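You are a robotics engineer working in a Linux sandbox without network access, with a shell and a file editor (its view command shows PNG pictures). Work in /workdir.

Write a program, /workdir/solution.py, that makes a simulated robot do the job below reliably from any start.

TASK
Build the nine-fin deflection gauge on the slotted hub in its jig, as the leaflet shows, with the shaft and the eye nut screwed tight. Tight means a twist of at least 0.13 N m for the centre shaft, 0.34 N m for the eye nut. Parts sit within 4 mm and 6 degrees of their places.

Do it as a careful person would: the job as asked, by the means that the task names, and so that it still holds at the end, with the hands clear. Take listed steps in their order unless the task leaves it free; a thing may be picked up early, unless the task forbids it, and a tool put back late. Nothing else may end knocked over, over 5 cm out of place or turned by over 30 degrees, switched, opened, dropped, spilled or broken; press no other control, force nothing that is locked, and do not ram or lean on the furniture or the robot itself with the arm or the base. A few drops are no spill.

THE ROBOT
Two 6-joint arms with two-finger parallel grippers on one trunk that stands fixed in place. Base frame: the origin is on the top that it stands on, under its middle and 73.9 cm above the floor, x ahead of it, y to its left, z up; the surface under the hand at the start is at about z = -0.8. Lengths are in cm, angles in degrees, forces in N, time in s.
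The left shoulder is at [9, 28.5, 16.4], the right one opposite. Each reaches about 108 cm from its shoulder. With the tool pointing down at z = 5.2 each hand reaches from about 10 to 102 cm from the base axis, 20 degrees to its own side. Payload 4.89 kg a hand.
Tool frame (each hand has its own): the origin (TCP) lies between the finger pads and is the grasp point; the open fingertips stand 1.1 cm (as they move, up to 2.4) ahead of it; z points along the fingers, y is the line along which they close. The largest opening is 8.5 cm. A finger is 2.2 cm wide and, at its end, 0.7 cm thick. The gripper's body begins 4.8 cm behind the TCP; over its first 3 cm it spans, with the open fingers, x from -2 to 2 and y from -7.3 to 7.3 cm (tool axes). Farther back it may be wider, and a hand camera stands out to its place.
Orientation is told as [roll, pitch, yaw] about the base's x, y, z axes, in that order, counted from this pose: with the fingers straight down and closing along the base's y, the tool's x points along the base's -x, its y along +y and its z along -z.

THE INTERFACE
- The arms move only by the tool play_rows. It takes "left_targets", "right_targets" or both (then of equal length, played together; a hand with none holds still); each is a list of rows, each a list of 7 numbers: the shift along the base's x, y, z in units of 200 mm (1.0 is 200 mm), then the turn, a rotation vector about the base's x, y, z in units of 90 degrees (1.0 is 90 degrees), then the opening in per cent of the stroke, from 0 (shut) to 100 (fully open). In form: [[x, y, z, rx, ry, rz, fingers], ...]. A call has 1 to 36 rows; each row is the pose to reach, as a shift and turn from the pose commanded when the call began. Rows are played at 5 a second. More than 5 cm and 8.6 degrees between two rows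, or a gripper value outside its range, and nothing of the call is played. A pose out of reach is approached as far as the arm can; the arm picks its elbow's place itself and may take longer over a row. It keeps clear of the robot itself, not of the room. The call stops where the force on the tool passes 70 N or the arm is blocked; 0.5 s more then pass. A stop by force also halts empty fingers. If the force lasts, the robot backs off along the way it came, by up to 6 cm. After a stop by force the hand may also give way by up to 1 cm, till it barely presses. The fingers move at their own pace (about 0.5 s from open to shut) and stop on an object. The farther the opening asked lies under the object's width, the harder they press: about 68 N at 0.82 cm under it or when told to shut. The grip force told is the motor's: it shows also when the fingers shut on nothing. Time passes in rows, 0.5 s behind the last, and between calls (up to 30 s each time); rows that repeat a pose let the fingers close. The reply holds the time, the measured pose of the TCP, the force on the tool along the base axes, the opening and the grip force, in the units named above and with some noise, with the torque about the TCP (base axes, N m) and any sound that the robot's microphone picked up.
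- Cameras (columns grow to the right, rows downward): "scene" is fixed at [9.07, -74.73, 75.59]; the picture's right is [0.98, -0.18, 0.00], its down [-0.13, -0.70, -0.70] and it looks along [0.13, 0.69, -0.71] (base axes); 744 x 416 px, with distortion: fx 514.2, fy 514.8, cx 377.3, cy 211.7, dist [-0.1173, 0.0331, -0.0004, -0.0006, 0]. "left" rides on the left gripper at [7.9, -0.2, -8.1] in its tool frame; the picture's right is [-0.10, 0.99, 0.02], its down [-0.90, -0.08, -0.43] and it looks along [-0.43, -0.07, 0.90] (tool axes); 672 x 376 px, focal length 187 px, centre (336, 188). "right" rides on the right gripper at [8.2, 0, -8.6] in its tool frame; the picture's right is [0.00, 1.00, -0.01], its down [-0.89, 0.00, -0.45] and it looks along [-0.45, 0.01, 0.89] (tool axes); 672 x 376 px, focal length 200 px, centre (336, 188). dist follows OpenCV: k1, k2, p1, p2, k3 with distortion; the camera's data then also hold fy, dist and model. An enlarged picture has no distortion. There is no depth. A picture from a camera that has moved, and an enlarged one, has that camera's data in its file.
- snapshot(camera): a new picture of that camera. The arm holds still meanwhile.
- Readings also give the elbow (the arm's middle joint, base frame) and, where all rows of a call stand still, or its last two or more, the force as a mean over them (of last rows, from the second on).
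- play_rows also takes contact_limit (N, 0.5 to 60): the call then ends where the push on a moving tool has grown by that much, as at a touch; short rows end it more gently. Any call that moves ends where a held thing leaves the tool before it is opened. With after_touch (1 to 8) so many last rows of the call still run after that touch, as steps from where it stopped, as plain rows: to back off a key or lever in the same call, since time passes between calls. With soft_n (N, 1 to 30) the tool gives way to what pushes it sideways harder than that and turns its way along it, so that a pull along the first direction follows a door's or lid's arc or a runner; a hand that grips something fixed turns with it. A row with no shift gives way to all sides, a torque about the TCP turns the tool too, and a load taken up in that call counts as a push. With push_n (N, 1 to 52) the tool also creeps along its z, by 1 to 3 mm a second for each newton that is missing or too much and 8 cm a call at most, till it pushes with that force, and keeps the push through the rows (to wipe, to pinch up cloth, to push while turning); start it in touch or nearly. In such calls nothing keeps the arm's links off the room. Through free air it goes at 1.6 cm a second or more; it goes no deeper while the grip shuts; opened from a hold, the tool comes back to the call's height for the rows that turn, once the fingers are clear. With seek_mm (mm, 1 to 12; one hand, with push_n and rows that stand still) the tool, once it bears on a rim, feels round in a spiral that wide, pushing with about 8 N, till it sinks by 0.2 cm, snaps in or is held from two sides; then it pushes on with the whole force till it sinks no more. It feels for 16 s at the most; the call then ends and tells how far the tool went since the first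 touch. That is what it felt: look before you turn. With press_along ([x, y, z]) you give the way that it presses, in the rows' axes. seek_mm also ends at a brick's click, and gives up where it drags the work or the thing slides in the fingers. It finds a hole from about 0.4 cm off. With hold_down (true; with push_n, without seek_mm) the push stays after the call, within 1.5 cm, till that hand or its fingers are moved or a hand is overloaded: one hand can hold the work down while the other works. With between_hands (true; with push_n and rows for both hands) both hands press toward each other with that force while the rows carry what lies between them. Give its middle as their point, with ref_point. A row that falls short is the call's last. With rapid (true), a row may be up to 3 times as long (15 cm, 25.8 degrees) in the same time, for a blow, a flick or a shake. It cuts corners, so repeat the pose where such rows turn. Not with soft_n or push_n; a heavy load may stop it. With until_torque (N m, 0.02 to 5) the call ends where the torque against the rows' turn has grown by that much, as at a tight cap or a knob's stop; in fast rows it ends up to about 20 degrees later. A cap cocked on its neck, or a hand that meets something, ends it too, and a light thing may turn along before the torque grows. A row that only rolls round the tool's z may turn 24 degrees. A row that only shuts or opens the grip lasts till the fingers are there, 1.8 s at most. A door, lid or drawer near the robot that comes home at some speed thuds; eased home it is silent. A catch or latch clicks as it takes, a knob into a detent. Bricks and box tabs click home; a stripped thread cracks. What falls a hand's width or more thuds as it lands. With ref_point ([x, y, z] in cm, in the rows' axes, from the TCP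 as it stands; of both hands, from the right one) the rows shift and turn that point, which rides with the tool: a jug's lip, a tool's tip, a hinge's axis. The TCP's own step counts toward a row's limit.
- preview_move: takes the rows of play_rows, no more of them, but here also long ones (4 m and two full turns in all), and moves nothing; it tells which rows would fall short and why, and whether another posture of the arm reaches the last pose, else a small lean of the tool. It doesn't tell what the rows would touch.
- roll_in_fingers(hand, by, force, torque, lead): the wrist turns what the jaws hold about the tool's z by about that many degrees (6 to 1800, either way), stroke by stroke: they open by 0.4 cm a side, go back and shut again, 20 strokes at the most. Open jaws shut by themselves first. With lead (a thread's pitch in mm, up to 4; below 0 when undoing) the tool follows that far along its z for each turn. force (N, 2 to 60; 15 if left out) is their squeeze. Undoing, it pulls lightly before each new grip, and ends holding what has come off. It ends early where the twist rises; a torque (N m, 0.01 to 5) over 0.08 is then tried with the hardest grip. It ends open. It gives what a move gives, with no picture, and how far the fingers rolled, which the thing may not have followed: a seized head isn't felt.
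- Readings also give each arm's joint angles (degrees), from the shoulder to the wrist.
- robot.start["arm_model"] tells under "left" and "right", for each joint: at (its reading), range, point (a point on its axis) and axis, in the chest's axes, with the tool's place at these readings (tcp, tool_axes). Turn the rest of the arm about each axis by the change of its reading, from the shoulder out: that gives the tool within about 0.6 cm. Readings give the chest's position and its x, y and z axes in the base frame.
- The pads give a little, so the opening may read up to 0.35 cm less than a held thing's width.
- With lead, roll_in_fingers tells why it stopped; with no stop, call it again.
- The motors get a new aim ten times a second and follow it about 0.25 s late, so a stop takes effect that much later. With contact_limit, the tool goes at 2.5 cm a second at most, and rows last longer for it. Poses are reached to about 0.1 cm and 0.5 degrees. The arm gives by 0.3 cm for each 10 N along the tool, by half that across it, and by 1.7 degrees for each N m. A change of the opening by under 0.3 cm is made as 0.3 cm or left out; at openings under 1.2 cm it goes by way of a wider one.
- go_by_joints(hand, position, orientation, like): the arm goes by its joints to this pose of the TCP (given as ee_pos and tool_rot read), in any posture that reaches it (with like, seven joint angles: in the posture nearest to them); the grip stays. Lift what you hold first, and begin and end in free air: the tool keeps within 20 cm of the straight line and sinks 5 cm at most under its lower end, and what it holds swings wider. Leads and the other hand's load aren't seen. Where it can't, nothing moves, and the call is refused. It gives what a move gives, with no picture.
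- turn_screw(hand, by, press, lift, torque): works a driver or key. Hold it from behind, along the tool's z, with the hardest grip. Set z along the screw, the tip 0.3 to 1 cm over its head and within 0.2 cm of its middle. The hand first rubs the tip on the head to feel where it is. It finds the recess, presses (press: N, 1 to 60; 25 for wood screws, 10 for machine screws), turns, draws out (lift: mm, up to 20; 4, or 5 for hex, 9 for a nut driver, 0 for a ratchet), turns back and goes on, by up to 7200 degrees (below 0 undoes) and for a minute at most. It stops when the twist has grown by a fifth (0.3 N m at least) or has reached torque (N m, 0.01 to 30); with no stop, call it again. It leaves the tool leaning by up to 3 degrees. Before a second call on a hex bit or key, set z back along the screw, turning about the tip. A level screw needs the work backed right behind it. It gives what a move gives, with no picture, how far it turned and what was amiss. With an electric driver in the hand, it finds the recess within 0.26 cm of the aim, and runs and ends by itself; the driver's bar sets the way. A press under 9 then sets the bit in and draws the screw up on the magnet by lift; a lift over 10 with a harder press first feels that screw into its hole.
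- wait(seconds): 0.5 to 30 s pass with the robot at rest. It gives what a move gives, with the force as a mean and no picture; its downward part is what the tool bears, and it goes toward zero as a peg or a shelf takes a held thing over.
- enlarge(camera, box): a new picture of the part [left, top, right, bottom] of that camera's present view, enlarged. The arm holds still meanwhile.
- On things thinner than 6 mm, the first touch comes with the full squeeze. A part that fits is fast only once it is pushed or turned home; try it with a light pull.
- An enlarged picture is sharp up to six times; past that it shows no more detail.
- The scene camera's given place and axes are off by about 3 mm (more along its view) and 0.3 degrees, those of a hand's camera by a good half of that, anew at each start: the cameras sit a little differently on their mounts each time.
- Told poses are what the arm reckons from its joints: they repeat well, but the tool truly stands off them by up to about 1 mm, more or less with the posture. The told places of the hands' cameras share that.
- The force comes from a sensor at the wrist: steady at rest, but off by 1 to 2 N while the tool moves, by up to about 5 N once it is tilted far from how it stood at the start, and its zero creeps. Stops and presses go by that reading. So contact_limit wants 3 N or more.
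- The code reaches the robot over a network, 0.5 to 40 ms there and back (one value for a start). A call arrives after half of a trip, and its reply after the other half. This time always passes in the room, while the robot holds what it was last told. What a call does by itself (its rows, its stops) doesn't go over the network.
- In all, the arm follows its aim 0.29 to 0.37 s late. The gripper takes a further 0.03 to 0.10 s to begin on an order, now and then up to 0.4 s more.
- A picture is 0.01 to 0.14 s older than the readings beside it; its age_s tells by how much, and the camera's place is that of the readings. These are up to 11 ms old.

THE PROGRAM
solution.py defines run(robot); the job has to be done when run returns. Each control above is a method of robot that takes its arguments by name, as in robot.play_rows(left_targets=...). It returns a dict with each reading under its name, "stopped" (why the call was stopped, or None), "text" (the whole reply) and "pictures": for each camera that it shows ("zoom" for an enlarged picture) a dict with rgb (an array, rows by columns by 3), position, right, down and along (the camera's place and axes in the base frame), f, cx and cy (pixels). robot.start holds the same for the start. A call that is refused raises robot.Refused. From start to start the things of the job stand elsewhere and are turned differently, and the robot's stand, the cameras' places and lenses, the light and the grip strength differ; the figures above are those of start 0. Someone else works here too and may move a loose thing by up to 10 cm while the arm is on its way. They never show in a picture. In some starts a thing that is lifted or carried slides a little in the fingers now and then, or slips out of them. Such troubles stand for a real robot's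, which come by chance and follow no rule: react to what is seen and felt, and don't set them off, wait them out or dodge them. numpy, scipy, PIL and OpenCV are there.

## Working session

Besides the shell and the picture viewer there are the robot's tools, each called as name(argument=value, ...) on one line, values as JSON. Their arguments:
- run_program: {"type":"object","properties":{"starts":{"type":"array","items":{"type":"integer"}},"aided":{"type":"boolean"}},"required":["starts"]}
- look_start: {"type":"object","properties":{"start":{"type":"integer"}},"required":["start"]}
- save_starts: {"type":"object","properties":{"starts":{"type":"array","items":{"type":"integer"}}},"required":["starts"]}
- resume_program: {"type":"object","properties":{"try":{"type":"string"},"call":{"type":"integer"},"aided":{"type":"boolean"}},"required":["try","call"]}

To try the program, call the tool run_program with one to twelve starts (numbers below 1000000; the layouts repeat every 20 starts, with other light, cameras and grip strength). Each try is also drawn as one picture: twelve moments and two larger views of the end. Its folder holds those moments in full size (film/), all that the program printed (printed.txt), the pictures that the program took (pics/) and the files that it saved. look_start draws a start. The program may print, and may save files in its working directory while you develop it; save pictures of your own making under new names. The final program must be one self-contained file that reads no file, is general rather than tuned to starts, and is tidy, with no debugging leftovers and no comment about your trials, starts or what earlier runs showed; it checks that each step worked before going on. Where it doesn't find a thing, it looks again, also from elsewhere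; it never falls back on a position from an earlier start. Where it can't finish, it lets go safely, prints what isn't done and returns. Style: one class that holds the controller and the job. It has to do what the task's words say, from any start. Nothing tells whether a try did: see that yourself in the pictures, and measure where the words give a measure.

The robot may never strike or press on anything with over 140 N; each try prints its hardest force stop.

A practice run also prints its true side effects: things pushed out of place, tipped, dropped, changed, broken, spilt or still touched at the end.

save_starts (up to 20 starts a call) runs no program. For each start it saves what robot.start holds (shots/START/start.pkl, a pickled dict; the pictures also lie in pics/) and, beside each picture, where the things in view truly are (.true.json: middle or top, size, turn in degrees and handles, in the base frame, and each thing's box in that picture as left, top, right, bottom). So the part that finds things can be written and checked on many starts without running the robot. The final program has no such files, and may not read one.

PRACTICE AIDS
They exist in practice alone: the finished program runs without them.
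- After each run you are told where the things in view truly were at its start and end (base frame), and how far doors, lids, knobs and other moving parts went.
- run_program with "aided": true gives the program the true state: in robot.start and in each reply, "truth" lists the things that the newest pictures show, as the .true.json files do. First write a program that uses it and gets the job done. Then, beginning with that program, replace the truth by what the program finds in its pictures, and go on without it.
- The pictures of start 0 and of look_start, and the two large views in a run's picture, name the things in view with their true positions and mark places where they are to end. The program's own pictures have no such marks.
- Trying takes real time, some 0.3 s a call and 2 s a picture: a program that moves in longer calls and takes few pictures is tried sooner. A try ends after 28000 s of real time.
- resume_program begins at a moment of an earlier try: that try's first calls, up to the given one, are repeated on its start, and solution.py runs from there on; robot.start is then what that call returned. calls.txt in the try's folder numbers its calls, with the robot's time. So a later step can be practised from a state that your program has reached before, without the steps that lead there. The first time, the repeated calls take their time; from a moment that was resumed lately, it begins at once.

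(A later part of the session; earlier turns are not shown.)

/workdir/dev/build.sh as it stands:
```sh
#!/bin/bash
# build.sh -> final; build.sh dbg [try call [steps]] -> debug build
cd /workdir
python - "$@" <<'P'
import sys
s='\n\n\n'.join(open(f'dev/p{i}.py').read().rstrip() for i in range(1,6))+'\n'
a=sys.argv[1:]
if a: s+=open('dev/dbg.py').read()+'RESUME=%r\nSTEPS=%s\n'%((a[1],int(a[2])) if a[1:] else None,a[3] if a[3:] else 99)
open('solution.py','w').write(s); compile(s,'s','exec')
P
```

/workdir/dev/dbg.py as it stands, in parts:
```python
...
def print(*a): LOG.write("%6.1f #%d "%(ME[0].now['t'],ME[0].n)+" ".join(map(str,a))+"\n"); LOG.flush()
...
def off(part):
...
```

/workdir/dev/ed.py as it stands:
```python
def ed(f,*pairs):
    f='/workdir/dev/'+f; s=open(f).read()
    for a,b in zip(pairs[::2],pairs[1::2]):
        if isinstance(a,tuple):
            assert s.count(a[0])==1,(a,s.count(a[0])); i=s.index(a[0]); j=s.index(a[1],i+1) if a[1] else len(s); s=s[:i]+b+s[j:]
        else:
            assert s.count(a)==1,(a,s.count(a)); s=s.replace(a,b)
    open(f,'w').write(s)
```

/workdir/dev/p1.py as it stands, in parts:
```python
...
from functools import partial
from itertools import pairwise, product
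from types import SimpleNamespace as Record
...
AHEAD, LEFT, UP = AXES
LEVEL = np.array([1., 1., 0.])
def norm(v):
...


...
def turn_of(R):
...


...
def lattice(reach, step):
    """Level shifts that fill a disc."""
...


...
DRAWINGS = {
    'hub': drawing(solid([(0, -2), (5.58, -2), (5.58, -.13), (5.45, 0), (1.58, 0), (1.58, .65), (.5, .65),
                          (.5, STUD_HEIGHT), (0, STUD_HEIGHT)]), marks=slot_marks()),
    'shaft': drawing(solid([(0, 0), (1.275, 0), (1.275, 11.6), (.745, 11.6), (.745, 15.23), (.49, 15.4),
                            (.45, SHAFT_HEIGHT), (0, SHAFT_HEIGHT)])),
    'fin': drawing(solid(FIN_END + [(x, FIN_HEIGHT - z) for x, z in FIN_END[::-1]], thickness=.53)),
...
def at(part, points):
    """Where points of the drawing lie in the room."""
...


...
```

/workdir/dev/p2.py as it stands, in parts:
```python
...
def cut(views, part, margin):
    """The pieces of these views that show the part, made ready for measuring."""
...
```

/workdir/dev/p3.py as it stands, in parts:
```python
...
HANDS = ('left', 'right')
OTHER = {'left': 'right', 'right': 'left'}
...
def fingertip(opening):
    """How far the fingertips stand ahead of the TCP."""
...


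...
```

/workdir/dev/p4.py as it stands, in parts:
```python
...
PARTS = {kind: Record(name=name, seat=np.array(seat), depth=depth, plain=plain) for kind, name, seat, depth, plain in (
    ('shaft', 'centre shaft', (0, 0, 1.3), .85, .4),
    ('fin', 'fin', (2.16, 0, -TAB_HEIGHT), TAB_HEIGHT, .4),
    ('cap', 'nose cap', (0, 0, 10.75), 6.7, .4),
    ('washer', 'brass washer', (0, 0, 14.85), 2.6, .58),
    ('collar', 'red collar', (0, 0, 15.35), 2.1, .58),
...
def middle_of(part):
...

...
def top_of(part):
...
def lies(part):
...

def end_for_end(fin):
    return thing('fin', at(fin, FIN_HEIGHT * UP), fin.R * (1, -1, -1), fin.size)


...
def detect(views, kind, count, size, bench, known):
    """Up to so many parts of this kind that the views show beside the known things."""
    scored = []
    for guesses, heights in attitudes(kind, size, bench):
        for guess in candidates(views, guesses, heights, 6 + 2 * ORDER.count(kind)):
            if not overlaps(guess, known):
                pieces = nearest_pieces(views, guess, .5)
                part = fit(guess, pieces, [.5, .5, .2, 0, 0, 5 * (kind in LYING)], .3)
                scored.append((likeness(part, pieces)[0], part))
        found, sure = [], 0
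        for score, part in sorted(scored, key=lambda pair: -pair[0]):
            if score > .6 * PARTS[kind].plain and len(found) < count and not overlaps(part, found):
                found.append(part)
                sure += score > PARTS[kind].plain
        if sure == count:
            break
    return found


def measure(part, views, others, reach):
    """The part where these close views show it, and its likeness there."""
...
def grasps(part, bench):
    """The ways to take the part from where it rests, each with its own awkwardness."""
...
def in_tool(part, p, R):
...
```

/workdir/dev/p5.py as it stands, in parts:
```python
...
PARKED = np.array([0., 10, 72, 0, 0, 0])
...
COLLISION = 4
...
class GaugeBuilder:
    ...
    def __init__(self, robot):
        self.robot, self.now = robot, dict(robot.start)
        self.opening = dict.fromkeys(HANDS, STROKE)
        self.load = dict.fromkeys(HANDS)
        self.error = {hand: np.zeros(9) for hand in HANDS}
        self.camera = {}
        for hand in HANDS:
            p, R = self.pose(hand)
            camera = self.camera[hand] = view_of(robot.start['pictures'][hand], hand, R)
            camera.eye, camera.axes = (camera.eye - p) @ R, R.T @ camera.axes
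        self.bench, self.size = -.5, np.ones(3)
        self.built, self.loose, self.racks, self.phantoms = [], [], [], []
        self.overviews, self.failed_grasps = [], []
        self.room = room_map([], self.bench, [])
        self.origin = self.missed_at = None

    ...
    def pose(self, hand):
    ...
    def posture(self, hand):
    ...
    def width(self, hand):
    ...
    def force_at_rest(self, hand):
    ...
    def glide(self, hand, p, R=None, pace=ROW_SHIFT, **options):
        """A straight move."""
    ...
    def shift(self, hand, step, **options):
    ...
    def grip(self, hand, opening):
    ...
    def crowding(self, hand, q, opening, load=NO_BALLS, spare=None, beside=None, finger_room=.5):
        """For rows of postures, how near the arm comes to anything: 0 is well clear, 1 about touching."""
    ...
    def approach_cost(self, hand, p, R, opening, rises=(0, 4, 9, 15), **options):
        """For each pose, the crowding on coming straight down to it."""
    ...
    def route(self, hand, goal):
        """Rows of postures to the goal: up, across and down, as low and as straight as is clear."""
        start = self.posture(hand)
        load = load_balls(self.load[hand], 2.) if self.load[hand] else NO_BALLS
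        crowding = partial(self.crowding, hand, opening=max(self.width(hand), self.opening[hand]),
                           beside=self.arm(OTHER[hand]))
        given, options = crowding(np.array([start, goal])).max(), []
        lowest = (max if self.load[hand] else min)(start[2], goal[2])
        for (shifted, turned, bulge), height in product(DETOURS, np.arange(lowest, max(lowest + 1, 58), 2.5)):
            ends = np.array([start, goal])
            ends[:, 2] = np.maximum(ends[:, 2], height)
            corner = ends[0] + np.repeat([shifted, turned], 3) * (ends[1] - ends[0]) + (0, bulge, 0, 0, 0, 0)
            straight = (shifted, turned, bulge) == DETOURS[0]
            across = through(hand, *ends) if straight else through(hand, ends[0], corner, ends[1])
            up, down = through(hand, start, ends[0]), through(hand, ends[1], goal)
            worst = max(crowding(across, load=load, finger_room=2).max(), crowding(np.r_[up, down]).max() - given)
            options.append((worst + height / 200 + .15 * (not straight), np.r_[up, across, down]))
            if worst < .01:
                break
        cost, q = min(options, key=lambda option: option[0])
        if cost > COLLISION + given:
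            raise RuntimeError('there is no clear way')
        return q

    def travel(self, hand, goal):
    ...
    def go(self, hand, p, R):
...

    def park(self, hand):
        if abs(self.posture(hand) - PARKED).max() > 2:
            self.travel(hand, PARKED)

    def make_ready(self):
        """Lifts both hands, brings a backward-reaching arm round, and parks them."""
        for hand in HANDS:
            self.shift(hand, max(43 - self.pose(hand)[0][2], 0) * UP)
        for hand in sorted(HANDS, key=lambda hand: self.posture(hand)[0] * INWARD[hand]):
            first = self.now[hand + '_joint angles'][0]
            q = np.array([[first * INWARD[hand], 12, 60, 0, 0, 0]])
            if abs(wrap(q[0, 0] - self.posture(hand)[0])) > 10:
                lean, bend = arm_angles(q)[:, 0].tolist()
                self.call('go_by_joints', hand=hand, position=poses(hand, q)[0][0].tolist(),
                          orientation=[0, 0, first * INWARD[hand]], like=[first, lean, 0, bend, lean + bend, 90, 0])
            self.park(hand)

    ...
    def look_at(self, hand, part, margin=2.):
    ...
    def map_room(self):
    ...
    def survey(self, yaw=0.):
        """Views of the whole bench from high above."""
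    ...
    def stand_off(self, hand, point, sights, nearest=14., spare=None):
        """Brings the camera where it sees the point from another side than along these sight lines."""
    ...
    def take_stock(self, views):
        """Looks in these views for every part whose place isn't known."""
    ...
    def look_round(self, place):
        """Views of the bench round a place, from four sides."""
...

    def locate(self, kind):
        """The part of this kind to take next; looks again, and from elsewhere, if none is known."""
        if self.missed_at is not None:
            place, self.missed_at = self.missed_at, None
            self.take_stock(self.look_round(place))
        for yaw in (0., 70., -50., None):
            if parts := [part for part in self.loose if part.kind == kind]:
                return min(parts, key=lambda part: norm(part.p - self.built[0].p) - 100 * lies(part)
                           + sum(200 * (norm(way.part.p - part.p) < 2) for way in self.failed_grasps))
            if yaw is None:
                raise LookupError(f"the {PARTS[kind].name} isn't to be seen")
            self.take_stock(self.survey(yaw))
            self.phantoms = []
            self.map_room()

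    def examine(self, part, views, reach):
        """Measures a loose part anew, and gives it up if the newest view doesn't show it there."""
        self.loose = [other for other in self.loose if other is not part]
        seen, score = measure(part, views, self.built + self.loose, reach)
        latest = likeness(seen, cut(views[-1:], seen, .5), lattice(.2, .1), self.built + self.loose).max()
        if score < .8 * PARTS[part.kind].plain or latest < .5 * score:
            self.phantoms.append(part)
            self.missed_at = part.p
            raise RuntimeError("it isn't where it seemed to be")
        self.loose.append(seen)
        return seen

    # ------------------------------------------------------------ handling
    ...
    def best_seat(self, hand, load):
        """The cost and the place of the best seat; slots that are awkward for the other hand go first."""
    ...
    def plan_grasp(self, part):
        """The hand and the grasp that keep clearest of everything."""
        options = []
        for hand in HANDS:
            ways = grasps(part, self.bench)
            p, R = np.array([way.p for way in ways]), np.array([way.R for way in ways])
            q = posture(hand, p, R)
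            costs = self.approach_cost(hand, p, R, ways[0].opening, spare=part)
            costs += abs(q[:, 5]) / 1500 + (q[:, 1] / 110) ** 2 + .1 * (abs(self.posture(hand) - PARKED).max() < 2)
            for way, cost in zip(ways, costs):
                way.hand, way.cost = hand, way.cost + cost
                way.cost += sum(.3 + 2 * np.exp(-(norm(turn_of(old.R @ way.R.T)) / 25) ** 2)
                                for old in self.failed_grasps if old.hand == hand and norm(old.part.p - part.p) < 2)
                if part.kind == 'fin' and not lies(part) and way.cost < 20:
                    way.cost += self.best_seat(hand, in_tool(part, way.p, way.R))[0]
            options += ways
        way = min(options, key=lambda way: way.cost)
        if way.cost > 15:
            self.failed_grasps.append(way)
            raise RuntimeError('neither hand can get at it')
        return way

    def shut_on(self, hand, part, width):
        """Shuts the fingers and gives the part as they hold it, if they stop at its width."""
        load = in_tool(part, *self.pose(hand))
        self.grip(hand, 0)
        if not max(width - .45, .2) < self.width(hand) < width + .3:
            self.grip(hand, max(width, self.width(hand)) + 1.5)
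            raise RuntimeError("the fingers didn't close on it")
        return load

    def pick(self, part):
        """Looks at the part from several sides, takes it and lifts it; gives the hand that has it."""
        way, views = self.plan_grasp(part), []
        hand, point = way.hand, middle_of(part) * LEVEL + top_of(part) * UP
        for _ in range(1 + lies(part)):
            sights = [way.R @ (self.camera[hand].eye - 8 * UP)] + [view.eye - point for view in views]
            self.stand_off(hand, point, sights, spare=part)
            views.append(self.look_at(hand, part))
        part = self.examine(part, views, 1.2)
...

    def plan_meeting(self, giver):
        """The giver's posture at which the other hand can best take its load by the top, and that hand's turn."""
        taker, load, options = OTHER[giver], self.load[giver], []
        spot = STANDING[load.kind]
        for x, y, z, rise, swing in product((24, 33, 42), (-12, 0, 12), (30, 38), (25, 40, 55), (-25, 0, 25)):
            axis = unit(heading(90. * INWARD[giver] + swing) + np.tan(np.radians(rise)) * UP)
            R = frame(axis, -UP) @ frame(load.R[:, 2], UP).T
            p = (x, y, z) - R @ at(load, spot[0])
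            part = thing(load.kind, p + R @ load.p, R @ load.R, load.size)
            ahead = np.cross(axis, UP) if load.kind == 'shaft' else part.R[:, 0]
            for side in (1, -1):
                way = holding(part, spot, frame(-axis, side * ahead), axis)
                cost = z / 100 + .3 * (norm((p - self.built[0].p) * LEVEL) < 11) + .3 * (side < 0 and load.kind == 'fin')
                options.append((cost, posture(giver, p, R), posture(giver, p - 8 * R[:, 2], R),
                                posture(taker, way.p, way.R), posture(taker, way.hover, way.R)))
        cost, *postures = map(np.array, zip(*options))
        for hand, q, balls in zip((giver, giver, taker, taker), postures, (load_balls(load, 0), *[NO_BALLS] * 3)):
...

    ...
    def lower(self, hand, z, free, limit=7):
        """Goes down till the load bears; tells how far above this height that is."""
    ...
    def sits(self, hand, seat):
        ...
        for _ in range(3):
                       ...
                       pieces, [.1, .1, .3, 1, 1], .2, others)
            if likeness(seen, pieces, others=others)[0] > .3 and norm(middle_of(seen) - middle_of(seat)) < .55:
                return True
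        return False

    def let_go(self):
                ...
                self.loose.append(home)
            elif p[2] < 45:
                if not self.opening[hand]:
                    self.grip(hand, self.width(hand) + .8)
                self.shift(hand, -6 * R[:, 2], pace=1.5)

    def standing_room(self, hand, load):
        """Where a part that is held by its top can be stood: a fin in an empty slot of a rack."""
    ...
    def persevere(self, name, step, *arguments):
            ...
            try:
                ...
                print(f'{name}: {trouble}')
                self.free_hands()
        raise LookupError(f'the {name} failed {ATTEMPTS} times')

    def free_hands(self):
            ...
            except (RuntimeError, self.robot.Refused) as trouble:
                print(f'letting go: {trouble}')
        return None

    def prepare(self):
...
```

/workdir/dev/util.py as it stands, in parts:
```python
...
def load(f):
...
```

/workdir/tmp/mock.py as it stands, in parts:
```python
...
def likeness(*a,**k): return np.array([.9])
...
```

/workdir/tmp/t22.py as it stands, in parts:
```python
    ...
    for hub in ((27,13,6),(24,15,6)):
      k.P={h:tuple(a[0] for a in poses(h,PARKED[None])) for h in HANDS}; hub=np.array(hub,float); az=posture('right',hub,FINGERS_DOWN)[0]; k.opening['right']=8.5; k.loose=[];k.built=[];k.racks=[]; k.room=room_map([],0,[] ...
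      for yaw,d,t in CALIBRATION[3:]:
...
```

```bash
cd /workdir && cat > tmp/e.py <<'E'
exec(open('dev/ed.py').read())
ed('p5.py',
"lowest = (max if self.load[hand] else min)(start[2], goal[2])","lowest = min((max if self.load[hand] else min)(start[2], goal[2]), 45)",
"np.arange(lowest, max(lowest + 1, 58), 2.5)","np.arange(lowest, 60, 2.5)",
("    def locate(self","    def examine"),'''    def locate(self, kind):
        """The part of this kind to take next; looks again, and from elsewhere, if none is known."""
        if self.missed_at is not None:
            place, self.missed_at = self.missed_at, None
            self.take_stock(self.look_round(place))
        for yaw in (0., 70., -50., None):
            if parts := [part for part in self.loose if part.kind == kind]:
                return min(parts, key=lambda part: norm(part.p - self.built[0].p) + 200 * len(self.failures(part)))
            if yaw is None:
                raise LookupError(f"the {PARTS[kind].name} isn't to be seen")
            self.take_stock(self.survey(yaw))
            self.phantoms = []
            self.map_room()

    def failures(self, part):
        return [way for way in self.failed_grasps if way.part.kind == part.kind and norm(way.part.p - part.p) < 2]

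    def give_up(self, part, why):
        """Stops believing in a part, so that it is looked for anew."""
        self.loose = [other for other in self.loose if other is not part]
        self.phantoms.append(part)
        self.missed_at = part.p
        raise RuntimeError(why)

''',
("        self.loose = [other for other in self.loose if other is not part]\n        seen, score","        return seen\n"),'''        loose = [other for other in self.loose if other is not part]
        seen, score = measure(part, views, self.built + loose, reach)
        latest = likeness(seen, cut(views[-1:], seen, .5), lattice(.2, .1), self.built + loose).max()
        if score < .8 * beyond_doubt(seen) or latest < .5 * score:
            self.give_up(part, "it isn't where it seemed to be")
        self.loose = loose + [seen]
''',
("            costs = self.approach_cost(hand, p, R, ways[0]","    def shut_on"),'''            crowdings = self.approach_cost(hand, p, R, ways[0].opening, spare=part)
            costs = crowdings + abs(q[:, 5]) / 1500 + (q[:, 1] / 110) ** 2 + .1 * self.parked(hand)
            for way, cost in compress(zip(ways, costs), crowdings < COLLISION):
                way.hand, way.cost = hand, way.cost + cost
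                way.cost += sum(.3 + 2 * np.exp(-(norm(turn_of(old.R @ way.R.T)) / 25) ** 2)
                                for old in self.failures(part) if old.hand == hand)
                if part.kind == 'fin' and not lies(part):
                    way.cost += self.best_seat(hand, in_tool(part, way.p, way.R))[0]
                options.append(way)
        if not options:
            self.give_up(part, 'neither hand can get at it')
        return min(options, key=lambda way: way.cost)

''',
("    def park(self","    def make_ready"),'''    def parked(self, hand):
        return abs(self.posture(hand) - PARKED).max() < 2

    def park(self, hand):
        if not self.parked(hand):
            self.travel(hand, PARKED)

''',
("    def pick(self","    def plan_meeting"),'''    def descend(self, way):
        """Brings the open fingers down round the part; at a flat part, till they touch what it lies on."""
        hand, growth = way.hand, fingertip(way.width) - fingertip(way.opening)
        self.glide(hand, way.hover - 1.5 * way.back, way.R, pace=1)
        if flat(way.part):
            self.glide(hand, way.p + way.back, way.R, pace=.35, contact_limit=5)
            short = self.lower(hand, way.p[2] - growth, self.force_at_rest(hand), 4)
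            self.shift(hand, (max(growth, -short) - .03) * UP)
        else:
            touched = self.glide(hand, way.p, way.R, pace=.35, contact_limit=5)
            short = self.pose(hand)[0][2] - way.p[2]
            if touched:
                self.shift(hand, (.3 + growth) * way.back)
        if short > (.9 if lies(way.part) else .35):
            raise RuntimeError('the fingers met something beside it')

    def pick(self, part):
        """Looks at the part from several sides, takes it and lifts it; gives the hand that has it."""
        way, views = self.plan_grasp(part), []
        hand, point = way.hand, middle_of(part) * LEVEL + top_of(part) * UP
        for _ in range(1 + lies(part)):
            sights = [way.R @ (self.camera[hand].eye - 8 * UP)] + [view.eye - point for view in views]
            self.stand_off(hand, point, sights, spare=part)
            views.append(self.look_at(hand, part))
        part = self.examine(part, views, 1.2)
        plan = self.plan_grasp(part)
        hand = plan.hand
        self.failed_grasps.append(plan)
        self.park(OTHER[hand])
        self.opening[hand] = plan.opening
        self.go(hand, plan.hover, plan.R)
        part = self.examine(part, views + [self.look_at(hand, part, 1.)], .36)
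        way = min(grasps(part, self.bench), key=lambda way: norm(turn_of(way.R @ plan.R.T)) + norm(way.p - plan.p))
        way.hand = hand
        self.descend(way)
        self.load[hand], self.origin = self.shut_on(hand, part, way.width), part
        self.loose = [other for other in self.loose if other is not part]
        self.shift(hand, 3.5 * way.back, pace=1)
        return hand

''',
"""            if likeness(seen, pieces, others=others)[0] > .3 and norm(middle_of(seen) - middle_of(seat)) < .55:
""","""            off = middle_of(seen) - middle_of(seat)
            if likeness(seen, pieces, others=others)[0] > .3 and norm(off * LEVEL) < .45 and -.9 < off[2] < .45:
""",
"        self.phantoms = []\n\n    def tighten_shaft","        self.phantoms = []\n\n    def tighten_shaft",
"""            elif p[2] < 45:
                if not self.opening[hand]:
                    self.grip(hand, self.width(hand) + .8)
                self.shift(hand, -6 * R[:, 2], pace=1.5)
""","""            elif p[2] < 45:
                if not self.opening[hand]:
                    self.grip(hand, self.width(hand) + .8)
                if self.crowding(hand, posture(hand, p - 6 * R[:, 2], R)[None], self.width(hand))[0] < COLLISION:
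                    self.shift(hand, -6 * R[:, 2], pace=1.5)
""",
"""                print(f'letting go: {trouble}')
        return None
""","""                print(f'letting go: {trouble}')
        raise LookupError("a hand can't be freed")
""",
"""            self.free_hands()
        for hand in HANDS:
""","""            with suppress(LookupError):
                self.free_hands()
        for hand in HANDS:
""")
ed('p1.py',"import pairwise","import compress, pairwise")
ed('p4.py',"def end_for_end",'''def flat(part):
    return np.ptp(at(part, DRAWINGS[part.kind].box)[:, 2]) < 1.3


def beyond_doubt(part):
    """The likeness above which a sighting of this part is no chance."""
    return .62 if part.kind == 'fin' and lies(part) else PARTS[part.kind].plain


def end_for_end''',
"scored.append((likeness(part, pieces)[0], part))","scored.append((likeness(part, pieces)[0] / beyond_doubt(part), part))",
"score > .6 * PARTS[kind].plain and","score > .7 and",
"sure += score > PARTS[kind].plain","sure += score > 1")
E
python tmp/e.py; sed -i "s/k.loose=\[\];k.built=\[\]/k.load=dict.fromkeys(HANDS); k.loose=[];k.built=[]/" tmp/t22.py;  OMP_NUM_THREADS=1 python tmp/t22.py | tail -10; grep -n "stopped" tmp/mock.py | head
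```

```text
    right rows 28 top 72 gap 16.7 [25, 21, 62] crowd 0.00 end [ 56.  57.  26.   0.   0. 135.]
    right rows 9 top 44 gap 10.1 [6, 39, 27] crowd 0.00 end [56. 57. 44.  0.  0. 90.]
    right rows 8 top 44 gap 3.7 [6, 39, 59] crowd 0.02 end [ 74.  65.  31.   7. -21.  71.]
    right rows 27 top 31 gap 3.7 [0, 39, 59] crowd 0.02 end [ 37.  56.  31.   8.  21. -69.]
    right rows 7 top 44 gap 10.1 [4, 39, 27] crowd 0.00 end [ 56.  57.  44.   0.   0. -90.]
    right rows 28 top 72 gap 13.3 [25, 27, 56] crowd 0.00 end [ 60.  58.  26.   0.   0. 135.]
    right rows 9 top 44 gap 7.1 [6, 39, 21] crowd 0.00 end [60. 58. 44.  0.  0. 90.]
    right rows 13 top 44 gap 0.0 [11, 39, 59] crowd 12.82 end [ 77.  65.  31.   7. -21.  71.]
    right rows 33 top 31 gap 0.0 [0, 39, 59] crowd 12.82 end [ 41.  57.  31.   7.  21. -70.]
    right rows 7 top 44 gap 7.1 [4, 39, 21] crowd 0.00 end [ 60.  58.  44.   0.   0. -90.]
5:    def __init__(s): s.start=pickle.load(open('shots/3/start.pkl','rb')); s.s=dict(s.start); s.s['stopped']=None; s.want=0; s.t=0; s.pics=0; s.calls=0
16:    def roll_in_fingers(s,**k): return dict(s.s,stopped='torque asked')
```

```bash
cd /workdir && sed -i 's/failed_grasps/tried_grasps/g; s/failures(/tries_at(/g' dev/p5.py && cat > tmp/e.py <<'E'
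exec(open('dev/ed.py').read())
ed('p5.py',"""        way, views = self.plan_grasp(part), []
""","""        if len(tries := self.tries_at(part)) % 4 == 3:
            self.tried_grasps.append(tries[-1])
            self.give_up(part, "it can't be taken from there")
        way, views = self.plan_grasp(part), []
""")
E
python tmp/e.py; sed -i "s/stopped='torque asked'/stopped='rose to the torque asked'/" tmp/mock.py; dev/build.sh dbg; cat tmp/mock.py | cut -c1-220; OMP_NUM_THREADS=1 timeout 400 python tmp/mock.py 104 2>&1 | tail -12; (nohup bash -c 'while true; do echo $(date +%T) $(free -m | awk "/Mem/{print \$3,\$7}"); sleep 20; done' > tmp/mem.txt 2>&1 &)
```

```text
exec(open('/workdir/dev/t.py').read())
cal=pickle.load(open('tmp/cal.pkl','rb'))
class Mock:
    class Refused(Exception): pass
    def __init__(s): s.start=pickle.load(open('shots/3/start.pkl','rb')); s.s=dict(s.start); s.s['stopped']=None; s.want=0; s.t=0; s.pics=0; s.calls=0
    def rot(s,h): return Rotation.from_euler('xyz',s.s[h+'_tool_rot'],degrees=True).as_matrix()@FINGERS_DOWN
    def play_rows(s,**k):
        h='left' if 'left_targets' in k else 'right'; r=np.array(k[h+'_targets']); assert 0<len(r)<=36; z=np.r_[np.zeros((1,7)),r]; T=Rotation.from_rotvec(z[:,3:6]*90,degrees=True)
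        d=norm(np.diff(z[:,:3]*20,axis=0)).max(); a=np.degrees((T[1:]*T[:-1].inv()).magnitude()).max()
        assert d<=5 and (a<=8.6 or d<.1 and a<=24),(d,a)
        s.s[h+'_ee_pos']=(s.s[h+'_ee_pos']+r[-1,:3]*20).tolist(); s.s[h+'_tool_rot']=Rotation.from_matrix(T[-1].as_matrix()@s.rot(h)@FINGERS_DOWN).as_euler('xyz',degrees=True).tolist()
        s.s[h+'_grip_width']=r[-1,6]*.085 or s.want; s.t+=len(r)*.2+.5; s.calls+=1
        if 'until_torque' in k: s.s[h+'_torque']=[0,0,s.s[h+'_torque'][2]*20+.004]
        return s.s
    def wait(s,seconds): s.t+=seconds; s.calls+=1; return s.s
    def roll_in_fingers(s,**k): return dict(s.s,stopped='rose to the torque asked')
    def pic(s,h):
        s.pics+=1; R=s.rot(h); A=R@b.camera[h].axes
        return dict(s.start['pictures'][h],position=s.s[h+'_ee_pos']+R@b.camera[h].eye,right=A[:,0],down=A[:,1],along=A[:,2])
    def snapshot(s,camera): return {'pictures':{camera:s.pic(camera)}}
    def enlarge(s,camera,box): return {'pictures':{'zoom':s.pic(camera)}}
def fit(part,*a,**k): return part
def search(g,*a,**k): return g[len(g)//2-(len(g)==6)*2]
def likeness(*a,**k): return np.array([.9])
class G(GaugeBuilder):
    def shut_on(s,h,p,w): s.robot.want=w; return GaugeBuilder.shut_on(s,h,p,w)
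    def find_hub(s):
        s.survey(); g,size,z0=facts(n); W=V(n,['wide'],err=cal[n])
        for v in W: v.wood=bare_wood(v,z0)
        s.bench=z0; s.size=size; s.overviews=W; hub=Record(**cal[n]['hubleft']); hub.size=size; s.built=[hub]
        s.loose=[true_thing(k,t,size) for k in NAMES for t in g(NAMES[k])]; s.racks=[thing('rack',p.p,p.R,p.size) for p in s.loose if p.kind=='fin']; return []
for n in map(int,sys.argv[1:]):
    t0=time.time(); r=Mock(); b=G(r); b.run(); print(n,'sim %.0f'%r.t,r.calls,r.pics,'cpu %.0f'%(time.time()-t0))
eye nut: it doesn't come tight
eye nut: it doesn't come tight
eye nut: it doesn't come tight
eye nut: it doesn't come tight
eye nut: it doesn't come tight
eye nut: it doesn't come tight
eye nut: it doesn't come tight
eye nut: it doesn't come tight
eye nut: it doesn't come tight
eye nut: it doesn't come tight
Stopped: the eye nut failed 10 times. Not fitted: 1 eye nut
104 sim 3018 1740 103 cpu 7
```

run_program(starts=[100,102,103,105,107,108,109,112,114,115], aided=true)

```text
start 100: the program ran to its end; ended at 1085 s after 540 calls; force stops 0; side effects: none; picture: runs/018_start100/film.png
truly, at the start (base frame, cm): gauge fin middle [28.7, -17.6, 6.9], turned 21.0 degrees; gauge fin middle [27.4, -14.0, 6.9], turned 21.0 degrees; gauge fin middle [26.0, -10.4, 6.9], turned 21.0 degrees; gauge fin middle [24.7, -6.8, 6.9], turned 21.0 degrees; gauge fin middle [23.3, -3.3, 6.9], turned 21.0 degrees; gauge fin middle [28.7, 4.7, 6.9], turned -153.0 degrees; gauge fin middle [30.4, 1.2, 6.9], turned -153.0 degrees; gauge fin middle [32.2, -2.2, 6.9], turned -153.0 degrees; gauge fin middle [33.9, -5.6, 6.9], turned -153.0 degrees; brass washer middle [43.6, 17.1, -0.5], turned 125.0 degrees; red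 collar middle [18.5, -30.0, -0.3], turned 41.0 degrees; centre shaft middle [25.2, 33.0, 8.5], turned 136.0 degrees; eye nut middle [12.4, -0.1, 0.2], turned 14.0 degrees; alcohol spray trigger middle [55.9, 31.4, 17.1], turned to -0.0 degrees (shut 0.0, open 20.0); alcohol spray middle [54.2, 33.8, 10.4], turned 124.0 degrees; leaflet middle [54.7, -13.3, 11.6], turned -70.0 degrees
truly, at the end (base frame, cm): gauge fin middle [21.9, 18.0, 10.5], turned 148.0 degrees; gauge fin middle [21.3, 15.2, 10.5], turned -172.0 degrees; gauge fin middle [22.7, 12.6, 10.5], turned -132.0 degrees; gauge fin middle [25.4, 11.6, 10.5], turned -92.0 degrees; gauge fin middle [29.6, 14.9, 10.5], turned -12.0 degrees; gauge fin middle [27.1, 19.7, 10.5], turned 68.0 degrees; gauge fin middle [29.2, 17.7, 10.5], turned 28.0 degrees; gauge fin middle [24.1, 19.8, 10.5], turned 108.0 degrees; gauge fin middle [28.1, 12.4, 10.5], turned -52.0 degrees; nose cap middle [25.5, 15.8, 17.9], turned 80.0 degrees; brass washer middle [25.5, 15.8, 20.1], turned 111.0 degrees; red collar middle [25.5, 15.8, 20.8], turned 61.0 degrees; centre shaft middle [25.5, 15.8, 14.3], turned -131.0 degrees; eye nut middle [25.5, 15.8, 24.1], turned -15.0 degrees
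truly, parts that move: alcohol spray trigger turns from 0 (shut) to 20 (open) degrees: -0 at the start, -0 to -0 on the way, -0 at the end

start 102: the program ran to its end; ended at 1344 s after 720 calls; force stops 0; side effects: none; picture: runs/018_start102/film.png
truly, at the start (base frame, cm): gauge fin middle [38.4, 36.1, 7.2], turned -173.0 degrees; gauge fin middle [38.8, 32.1, 7.2], turned -173.0 degrees; gauge fin middle [39.3, 28.0, 7.2], turned -173.0 degrees; gauge fin middle [39.8, 23.9, 7.2], turned -173.0 degrees; gauge fin middle [40.3, 19.8, 7.2], turned -173.0 degrees; gauge fin middle [35.3, -8.1, 7.2], turned -132.0 degrees; gauge fin middle [38.4, -10.9, 7.2], turned -132.0 degrees; gauge fin middle [41.4, -13.7, 7.2], turned -132.0 degrees; gauge fin middle [44.4, -16.4, 7.2], turned -132.0 degrees; nose cap middle [13.8, 12.3, 1.2], turned 95.0 degrees; brass washer middle [6.6, -8.4, -0.5], turned -111.0 degrees; red collar middle [5.8, -18.2, -0.3], turned 170.0 degrees; centre shaft middle [25.6, -7.8, 8.8], turned -36.0 degrees; eye nut middle [33.3, -21.4, 0.2], turned -34.0 degrees; alcohol spray trigger middle [54.5, 46.4, 18.8], turned to -0.0 degrees (shut 0.0, open 20.0); alcohol spray middle [51.4, 46.7, 11.4], turned 174.0 degrees
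truly, at the end (base frame, cm): gauge fin middle [25.1, 9.2, 10.8], turned -173.0 degrees; gauge fin middle [25.8, 12.2, 10.8], turned 147.0 degrees; gauge fin middle [28.2, 14.1, 10.8], turned 107.0 degrees; gauge fin middle [33.6, 11.9, 10.8], turned 27.0 degrees; gauge fin middle [31.3, 14.0, 10.8], turned 67.0 degrees; gauge fin middle [32.3, 6.3, 10.8], turned -53.0 degrees; gauge fin middle [33.9, 8.8, 10.8], turned -13.0 degrees; gauge fin middle [29.4, 5.4, 10.8], turned -93.0 degrees; gauge fin middle [26.5, 6.6, 10.8], turned -133.0 degrees; nose cap middle [29.6, 9.9, 18.4], turned 123.0 degrees; red collar middle [29.6, 9.8, 21.4], turned 158.0 degrees; centre shaft middle [29.5, 9.8, 14.7], turned 80.0 degrees; eye nut middle [29.5, 9.8, 24.9], turned -139.0 degrees
truly, parts that move: alcohol spray trigger turns from 0 (shut) to 20 (open) degrees: -0 at the start, -0 to -0 on the way, -0 at the end

start 103: the program ran to its end; ended at 609 s after 430 calls; force stops 0; side effects: none; picture: runs/018_start103/film.png
truly, at the start (base frame, cm): gauge fin middle [55.8, 32.0, 7.7], turned 137.0 degrees; gauge fin middle [52.8, 28.9, 7.7], turned 137.0 degrees; gauge fin middle [49.9, 25.7, 7.7], turned 137.0 degrees; gauge fin middle [47.0, 22.6, 7.7], turned 137.0 degrees; gauge fin middle [44.1, 19.4, 7.7], turned 137.0 degrees; gauge fin middle [49.3, -16.2, 7.7], turned -176.0 degrees; gauge fin middle [49.6, -20.4, 7.7], turned -176.0 degrees; gauge fin middle [50.0, -24.7, 7.7], turned -176.0 degrees; gauge fin middle [50.3, -29.0, 7.7], turned -176.0 degrees; nose cap middle [30.7, 23.0, 1.8], turned 46.0 degrees; brass washer middle [52.0, -40.6, 0.0], turned -122.0 degrees; red collar middle [22.3, -37.2, 0.2],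 turned 75.0 degrees; centre shaft middle [35.0, -20.3, 9.4], turned -26.0 degrees; eye nut middle [33.1, -11.4, 0.8], turned 177.0 degrees; fin holder middle [51.0, 24.7, 1.1], turned -133.0 degrees; fin holder middle [51.3, -22.5, 1.1], turned -86.0 degrees
truly, at the end (base frame, cm): gauge fin middle [55.8, 32.0, 7.7], turned 137.0 degrees; gauge fin middle [52.8, 28.9, 7.7], turned 137.0 degrees; gauge fin middle [49.9, 25.7, 7.7], turned 137.0 degrees; gauge fin middle [47.0, 22.6, 7.7], turned 137.0 degrees; gauge fin middle [44.1, 19.4, 7.7], turned 137.0 degrees; gauge fin middle [49.3, -16.2, 7.7], turned -176.0 degrees; gauge fin middle [49.6, -20.4, 7.7], turned -176.0 degrees; gauge fin middle [50.0, -24.7, 7.7], turned -176.0 degrees; gauge fin middle [50.3, -29.0, 7.7], turned -176.0 degrees; nose cap middle [30.7, 23.0, 1.8], turned 46.0 degrees; brass washer middle [52.0, -40.6, 0.0], turned -122.0 degrees; red collar middle [22.3, -37.2, 0.2], turned 75.0 degrees; centre shaft middle [35.0, -20.3, 9.4], turned -26.0 degrees; eye nut middle [33.1, -11.4, 0.8], turned 177.0 degrees

start 105: the program ran to its end; ended at 717 s after 323 calls; force stops 0; side effects: none; picture: runs/018_start105/film.png
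truly, at the start (base frame, cm): gauge fin middle [37.5, -38.8, 7.2], turned -4.0 degrees; gauge fin middle [37.8, -35.0, 7.2], turned -4.0 degrees; gauge fin middle [38.0, -31.2, 7.2], turned -4.0 degrees; gauge fin middle [38.3, -27.4, 7.2], turned -4.0 degrees; gauge fin middle [38.6, -23.5, 7.2], turned -4.0 degrees; gauge fin middle [19.2, -33.2, 7.2], turned -153.0 degrees; gauge fin middle [21.0, -36.7, 7.2], turned -153.0 degrees; gauge fin middle [22.7, -40.1, 7.2], turned -153.0 degrees; gauge fin middle [24.4, -43.5, 7.2], turned -153.0 degrees; nose cap middle [18.9, 12.3, 1.7], turned 95.0 degrees; brass washer middle [4.0, -25.8, 0.0], turned 125.0 degrees; red collar middle [45.3, -39.5, 0.2], turned 48.0 degrees; centre shaft middle [47.9, 2.1, 8.8], turned -87.0 degrees; eye nut middle [13.5, -18.3, 0.7], turned -83.0 degrees; slotted hub middle [28.5, -7.2, 4.3], turned -87.0 degrees; parts board middle [45.6, 7.6, 1.0], turned 112.0 degrees
truly, at the end (base frame, cm): gauge fin middle [32.6, -8.4, 10.7], turned -17.0 degrees; gauge fin middle [24.4, -7.4, 10.7], turned -177.0 degrees; gauge fin middle [27.6, -3.1, 10.7], turned 103.0 degrees; gauge fin middle [25.2, -4.6, 10.7], turned 143.0 degrees; gauge fin middle [30.8, -10.7, 10.7], turned -58.0 degrees; gauge fin middle [25.4, -10.0, 10.7], turned -137.0 degrees; gauge fin middle [28.0, -11.4, 10.7], turned -97.0 degrees; gauge fin middle [32.5, -5.6, 10.7], turned 23.0 degrees; gauge fin middle [24.4, -43.5, 7.2], turned -153.0 degrees; nose cap middle [18.9, 12.3, 1.7], turned 95.0 degrees; brass washer middle [4.0, -25.8, 0.0], turned 125.0 degrees; red collar middle [45.3, -39.5, 0.2], turned 48.0 degrees; centre shaft middle [28.5, -7.2, 14.3], turned -58.0 degrees; eye nut middle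 [13.5, -18.3, 0.7], turned -83.0 degrees

start 107: the program ran to its end; ended at 1087 s after 526 calls; force stops 0; side effects: none; picture: runs/018_start107/film.png
truly, at the start (base frame, cm): gauge fin middle [41.1, 25.2, 8.4], turned -173.0 degrees; gauge fin middle [41.6, 21.1, 8.4], turned -173.0 degrees; gauge fin middle [42.2, 17.0, 8.4], turned -173.0 degrees; gauge fin middle [42.7, 12.8, 8.4], turned -173.0 degrees; gauge fin middle [43.3, 8.7, 8.4], turned -173.0 degrees; gauge fin middle [38.3, -13.7, 8.4], turned -165.0 degrees; gauge fin middle [39.4, -17.7, 8.4], turned -165.0 degrees; gauge fin middle [40.4, -21.7, 8.4], turned -165.0 degrees; gauge fin middle [41.5, -25.7, 8.4], turned -165.0 degrees; nose cap middle [16.2, 20.6, 1.7], turned -81.0 degrees; brass washer middle [18.4, -27.6, -0.3], turned -141.0 degrees; centre shaft middle [26.2, -17.7, 10.3], turned -71.0 degrees; eye nut middle [33.9, -40.8, 0.4], turned 72.0 degrees; leaflet middle [63.9, -25.2, 12.8], turned -83.0 degrees; fin holder middle [41.2, -19.4, 0.9], turned -75.0 degrees; slotted hub middle [30.2, -4.4, 4.8], turned -76.0 degrees
truly, at the end (base frame, cm): gauge fin middle [25.7, -5.3, 12.6], turned -168.0 degrees; gauge fin middle [26.1, -2.2, 12.6], turned 152.0 degrees; gauge fin middle [28.5, -0.1, 12.6], turned 112.0 degrees; gauge fin middle [31.5, -0.1, 12.6], turned 72.0 degrees; gauge fin middle [34.1, -1.9, 12.6], turned 32.0 degrees; gauge fin middle [33.3, -7.8, 12.6], turned -48.0 degrees; gauge fin middle [30.4, -9.0, 12.6], turned -88.0 degrees; gauge fin middle [34.7, -5.0, 12.6], turned -9.0 degrees; gauge fin middle [27.4, -8.0, 12.6], turned -128.0 degrees; nose cap middle [30.1, -4.4, 21.2], turned -92.0 degrees; brass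 washer middle [30.2, -4.4, 23.8], turned -152.0 degrees; red collar middle [30.2, -4.4, 24.6], turned 18.0 degrees; centre shaft middle [30.2, -4.4, 17.0], turned 136.0 degrees; eye nut middle [30.2, -4.4, 28.5], turned 32.0 degrees

start 108: the program ran to its end; ended at 1091 s after 526 calls; force stops 0; side effects: none; picture: runs/018_start108/film.png
truly, at the start (base frame, cm): gauge fin middle [50.5, -21.0, 7.0], turned 19.0 degrees; gauge fin middle [49.3, -17.4, 7.0], turned 19.0 degrees; gauge fin middle [48.0, -13.7, 7.0], turned 19.0 degrees; gauge fin middle [46.8, -10.0, 7.0], turned 19.0 degrees; gauge fin middle [45.5, -6.4, 7.0], turned 19.0 degrees; gauge fin middle [22.7, -8.0, 7.0], turned -158.0 degrees; gauge fin middle [24.1, -11.6, 7.0], turned -158.0 degrees; gauge fin middle [25.6, -15.2, 7.0], turned -158.0 degrees; gauge fin middle [27.1, -18.7, 7.0], turned -158.0 degrees; nose cap middle [48.4, 21.1, 1.3], turned -161.0 degrees; brass washer middle [34.8, -1.2, -0.5], turned 164.0 degrees; red collar middle [42.2, -23.2, -0.3], turned 176.0 degrees; centre shaft middle [21.3, 20.6, 8.7], turned -93.0 degrees; eye nut middle [43.5, 3.0, 0.2], turned 56.0 degrees; leaflet middle [65.8, -13.2, 12.3], turned -75.0 degrees; fin holder middle [46.8, -14.1, 0.6], turned 109.0 degrees
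truly, at the end (base frame, cm): gauge fin middle [30.0, 5.9, 10.6], turned -129.0 degrees; gauge fin middle [33.9, 13.3, 10.6], turned 72.0 degrees; gauge fin middle [28.5, 8.4, 10.6], turned -168.0 degrees; gauge fin middle [31.0, 13.2, 10.6], turned 113.0 degrees; gauge fin middle [28.8, 11.2, 10.6], turned 153.0 degrees; gauge fin middle [35.4, 6.1, 10.6], turned -47.0 degrees; gauge fin middle [36.8, 8.7, 10.6], turned -7.0 degrees; gauge fin middle [32.8, 5.0, 10.6], turned -87.0 degrees; gauge fin middle [36.2, 11.6, 10.6], turned 32.0 degrees; nose cap middle [32.6, 9.3, 18.0], turned -130.0 degrees; brass washer middle [32.5, 9.3, 20.3], turned 155.0 degrees; red collar middle [32.6, 9.3, 21.0], turned -154.0 degrees; centre shaft middle [32.6, 9.3, 14.4], turned -176.0 degrees; eye nut middle [32.6, 9.3, 24.3], turned 97.0 degrees
truly, parts that move: alcohol spray trigger turns from 0 (shut) to 20 (open) degrees: -0 at the start, -0 to -0 on the way, -0 at the end

start 109: the program ran to its end; ended at 1061 s after 524 calls; force stops 0; side effects: none; picture: runs/018_start109/film.png
truly, at the start (base frame, cm): gauge fin middle [20.1, 31.4, 6.6], turned -137.0 degrees; gauge fin middle [22.7, 28.6, 6.6], turned -137.0 degrees; gauge fin middle [25.3, 25.8, 6.6], turned -137.0 degrees; gauge fin middle [28.0, 23.0, 6.6], turned -137.0 degrees; gauge fin middle [30.6, 20.2, 6.6], turned -137.0 degrees; gauge fin middle [33.3, -6.5, 6.6], turned 171.0 degrees; gauge fin middle [32.7, -10.3, 6.6], turned 171.0 degrees; gauge fin middle [32.1, -14.0, 6.6], turned 171.0 degrees; gauge fin middle [31.6, -17.8, 6.6], turned 171.0 degrees; nose cap middle [3.9, 18.0, 1.0], turned 116.0 degrees; brass washer middle [37.3, 7.8, -0.7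], turned 113.0 degrees; red collar middle [34.4, -25.9, -0.5], turned 30.0 degrees; centre shaft middle [7.1, -12.2, 8.2], turned 64.0 degrees; eye nut middle [38.3, -1.5, -0.1], turned 32.0 degrees; slotted hub middle [26.2, 6.6, 3.6], turned -78.0 degrees; leaflet middle [56.4, -5.0, 11.5], turned -82.0 degrees
truly, at the end (base frame, cm): gauge fin middle [22.0, 5.9, 10.1], turned -170.0 degrees; gauge fin middle [22.5, 8.8, 10.1], turned 149.0 degrees; gauge fin middle [30.4, 5.9, 10.1], turned -11.0 degrees; gauge fin middle [24.7, 10.6, 10.1], turned 109.0 degrees; gauge fin middle [27.6, 10.6, 10.1], turned 69.0 degrees; gauge fin middle [29.9, 8.7, 10.1], turned 30.0 degrees; gauge fin middle [28.9, 3.4, 10.1], turned -50.0 degrees; gauge fin middle [26.2, 2.4, 10.1], turned -90.0 degrees; gauge fin middle [23.4, 3.4, 10.1], turned -131.0 degrees; nose cap middle [26.2, 6.7, 17.4], turned 145.0 degrees; brass washer middle [26.2, 6.7, 19.5], turned 143.0 degrees; red collar middle [26.2, 6.6, 20.2], turned 59.0 degrees; centre shaft middle [26.2, 6.7, 13.8], turned -133.0 degrees; eye nut middle [26.2, 6.7, 23.5], turned 24.0 degrees

start 112: the program ran to its end; ended at 1082 s after 525 calls; force stops 0; side effects: none; picture: runs/018_start112/film.png
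truly, at the start (base frame, cm): gauge fin middle [28.9, 24.4, 6.8], turned 179.0 degrees; gauge fin middle [28.9, 20.6, 6.8], turned 179.0 degrees; gauge fin middle [28.8, 16.8, 6.8], turned 179.0 degrees; gauge fin middle [28.7, 13.0, 6.8], turned 179.0 degrees; gauge fin middle [28.6, 9.1, 6.8], turned 179.0 degrees; gauge fin middle [39.9, -24.1, 6.8], turned 174.0 degrees; gauge fin middle [39.5, -27.9, 6.8], turned 174.0 degrees; gauge fin middle [39.0, -31.7, 6.8], turned 174.0 degrees; gauge fin middle [38.6, -35.5, 6.8], turned 174.0 degrees; brass washer middle [31.1, -18.4, -0.2], turned 175.0 degrees; red collar middle [39.6, -2.4, 0.0], turned -92.0 degrees; centre shaft middle [16.2, -14.2, 8.3], turned -79.0 degrees; eye nut middle [1.3, -24.5, 0.9], turned -147.0 degrees; leaflet middle [57.1, -34.0, 12.4], turned -94.0 degrees; fin holder middle [40.5, -30.0, 0.8], turned -96.0 degrees; fin holder middle [30.1, 16.7, 0.8], turned -91.0 degrees
truly, at the end (base frame, cm): gauge fin middle [25.6, -6.0, 10.1], turned 175.0 degrees; gauge fin middle [26.9, -3.4, 10.1], turned 135.0 degrees; gauge fin middle [29.5, -2.1, 10.1], turned 95.0 degrees; gauge fin middle [33.8, -5.2, 10.1], turned 16.0 degrees; gauge fin middle [32.2, -2.9, 10.1], turned 55.0 degrees; gauge fin middle [31.6, -10.1, 10.1], turned -65.0 degrees; gauge fin middle [33.6, -8.1, 10.1], turned -26.0 degrees; gauge fin middle [28.7, -10.4, 10.1], turned -105.0 degrees; gauge fin middle [26.4, -8.8, 10.1], turned -145.0 degrees; nose cap middle [29.8, -6.3, 17.0], turned -178.0 degrees; brass washer middle [29.8, -6.3, 19.1], turned -171.0 degrees; red collar middle [29.8, -6.3, 19.7], turned -37.0 degrees; centre shaft middle [29.8, -6.3, 13.6], turned 23.0 degrees; eye nut middle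 [29.8, -6.3, 22.8], turned -40.0 degrees

start 114: the program ran to its end; ended at 975 s after 469 calls; force stops 0; side effects: none; picture: runs/018_start114/film.png
truly, at the start (base frame, cm): gauge fin middle [51.5, 32.1, 7.0], turned 155.0 degrees; gauge fin middle [49.9, 28.6, 7.0], turned 155.0 degrees; gauge fin middle [48.3, 25.2, 7.0], turned 155.0 degrees; gauge fin middle [46.7, 21.7, 7.0], turned 155.0 degrees; gauge fin middle [45.1, 18.3, 7.0], turned 155.0 degrees; gauge fin middle [45.4, -5.4, 7.0], turned -178.0 degrees; gauge fin middle [45.5, -9.2, 7.0], turned -178.0 degrees; gauge fin middle [45.6, -13.0, 7.0], turned -178.0 degrees; gauge fin middle [45.7, -16.8, 7.0], turned -178.0 degrees; nose cap middle [17.3, 21.1, 1.5], turned -133.0 degrees; brass washer middle [25.5, -17.1, -0.2], turned 104.0 degrees; red collar middle [45.3, 2.9, 0.0], turned 148.0 degrees; centre shaft middle [25.5, -5.9, 8.6], turned -16.0 degrees; eye nut middle [20.8, -25.9, 1.1], turned 22.0 degrees; alcohol spray trigger middle [63.0, 41.5, 16.9], turned to -0.0 degrees (shut 0.0, open 20.0); leaflet middle [66.1, -8.3, 11.9], turned -83.0 degrees
truly, at the end (base frame, cm): gauge fin middle [31.3, 5.1, 10.5], turned -133.0 degrees; gauge fin middle [30.0, 7.7, 10.5], turned -174.0 degrees; gauge fin middle [30.7, 10.4, 10.5], turned 147.0 degrees; gauge fin middle [32.9, 12.2, 10.5], turned 107.0 degrees; gauge fin middle [37.9, 10.1, 10.5], turned 27.0 degrees; gauge fin middle [35.8, 12.0, 10.5], turned 66.0 degrees; gauge fin middle [38.3, 7.2, 10.5], turned -13.0 degrees; gauge fin middle [36.7, 4.8, 10.5], turned -53.0 degrees; gauge fin middle [33.9, 4.0, 10.5], turned -94.0 degrees; nose cap middle [34.2, 8.1, 17.7], turned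 -146.0 degrees; brass washer middle [25.5, -17.1, -0.2], turned 104.0 degrees; red collar middle [45.3, 2.9, 0.0], turned 148.0 degrees; centre shaft middle [34.1, 8.1, 14.2], turned 41.0 degrees; eye nut middle [20.1, -27.8, 0.5], turned 47.0 degrees
truly, parts that move: alcohol spray trigger turns from 0 (shut) to 20 (open) degrees: -0 at the start, -0 to -0 on the way, -0 at the end

start 115: the program ran to its end; ended at 1523 s after 952 calls; force stops 0; side effects: none; picture: runs/018_start115/film.png
truly, at the start (base frame, cm): gauge fin middle [32.2, -38.7, 6.4], turned -13.0 degrees; gauge fin middle [33.1, -35.0, 6.4], turned -13.0 degrees; gauge fin middle [34.0, -31.3, 6.4], turned -13.0 degrees; gauge fin middle [34.8, -27.5, 6.4], turned -13.0 degrees; gauge fin middle [35.7, -23.8, 6.4], turned -13.0 degrees; gauge fin middle [46.9, 11.7, 6.4], turned -56.0 degrees; gauge fin middle [50.0, 13.8, 6.4], turned -56.0 degrees; gauge fin middle [53.2, 15.9, 6.4], turned -56.0 degrees; gauge fin middle [56.4, 18.0, 6.4], turned -56.0 degrees; nose cap middle [16.2, 7.4, 1.1], turned -172.0 degrees; brass washer middle [40.2, 6.8, -0.4], turned 173.0 degrees; red collar middle [14.3, -1.9, -0.3], turned 31.0 degrees; centre shaft middle [15.9, -22.1, 7.9], turned 97.0 degrees; eye nut middle [23.1, -6.5, 0.2], turned 58.0 degrees; fin holder middle [50.9, 15.9, 0.5], turned 34.0 degrees; fin holder middle [32.7, -31.0, 0.5], turned 77.0 degrees
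truly, at the end (base frame, cm): gauge fin middle [30.0, -6.8, 9.7], turned -106.0 degrees; gauge fin middle [26.9, -2.4, 9.7], turned 174.0 degrees; gauge fin middle [30.8, 1.3, 9.7], turned 94.0 degrees; gauge fin middle [28.2, 0.1, 9.7], turned 134.0 degrees; gauge fin middle [33.6, 0.6, 9.7], turned 54.0 degrees; gauge fin middle [35.2, -1.8, 9.7], turned 14.0 degrees; gauge fin middle [32.8, -6.7, 9.7], turned -66.0 degrees; gauge fin middle [27.7, -5.2, 9.7], turned -146.0 degrees; nose cap middle [31.2, -2.8, 16.5], turned 162.0 degrees; red collar middle [31.1, -2.9, 19.2], turned 45.0 degrees; centre shaft middle [31.1, -2.8, 13.2], turned -90.0 degrees; eye nut middle [23.1, -6.5, 0.2], turned 58.0 degrees
truly, parts that move: alcohol spray trigger turns from 0 (shut) to 20 (open) degrees: -0 at the start, -0 to -0 on the way, -0 at the end
```

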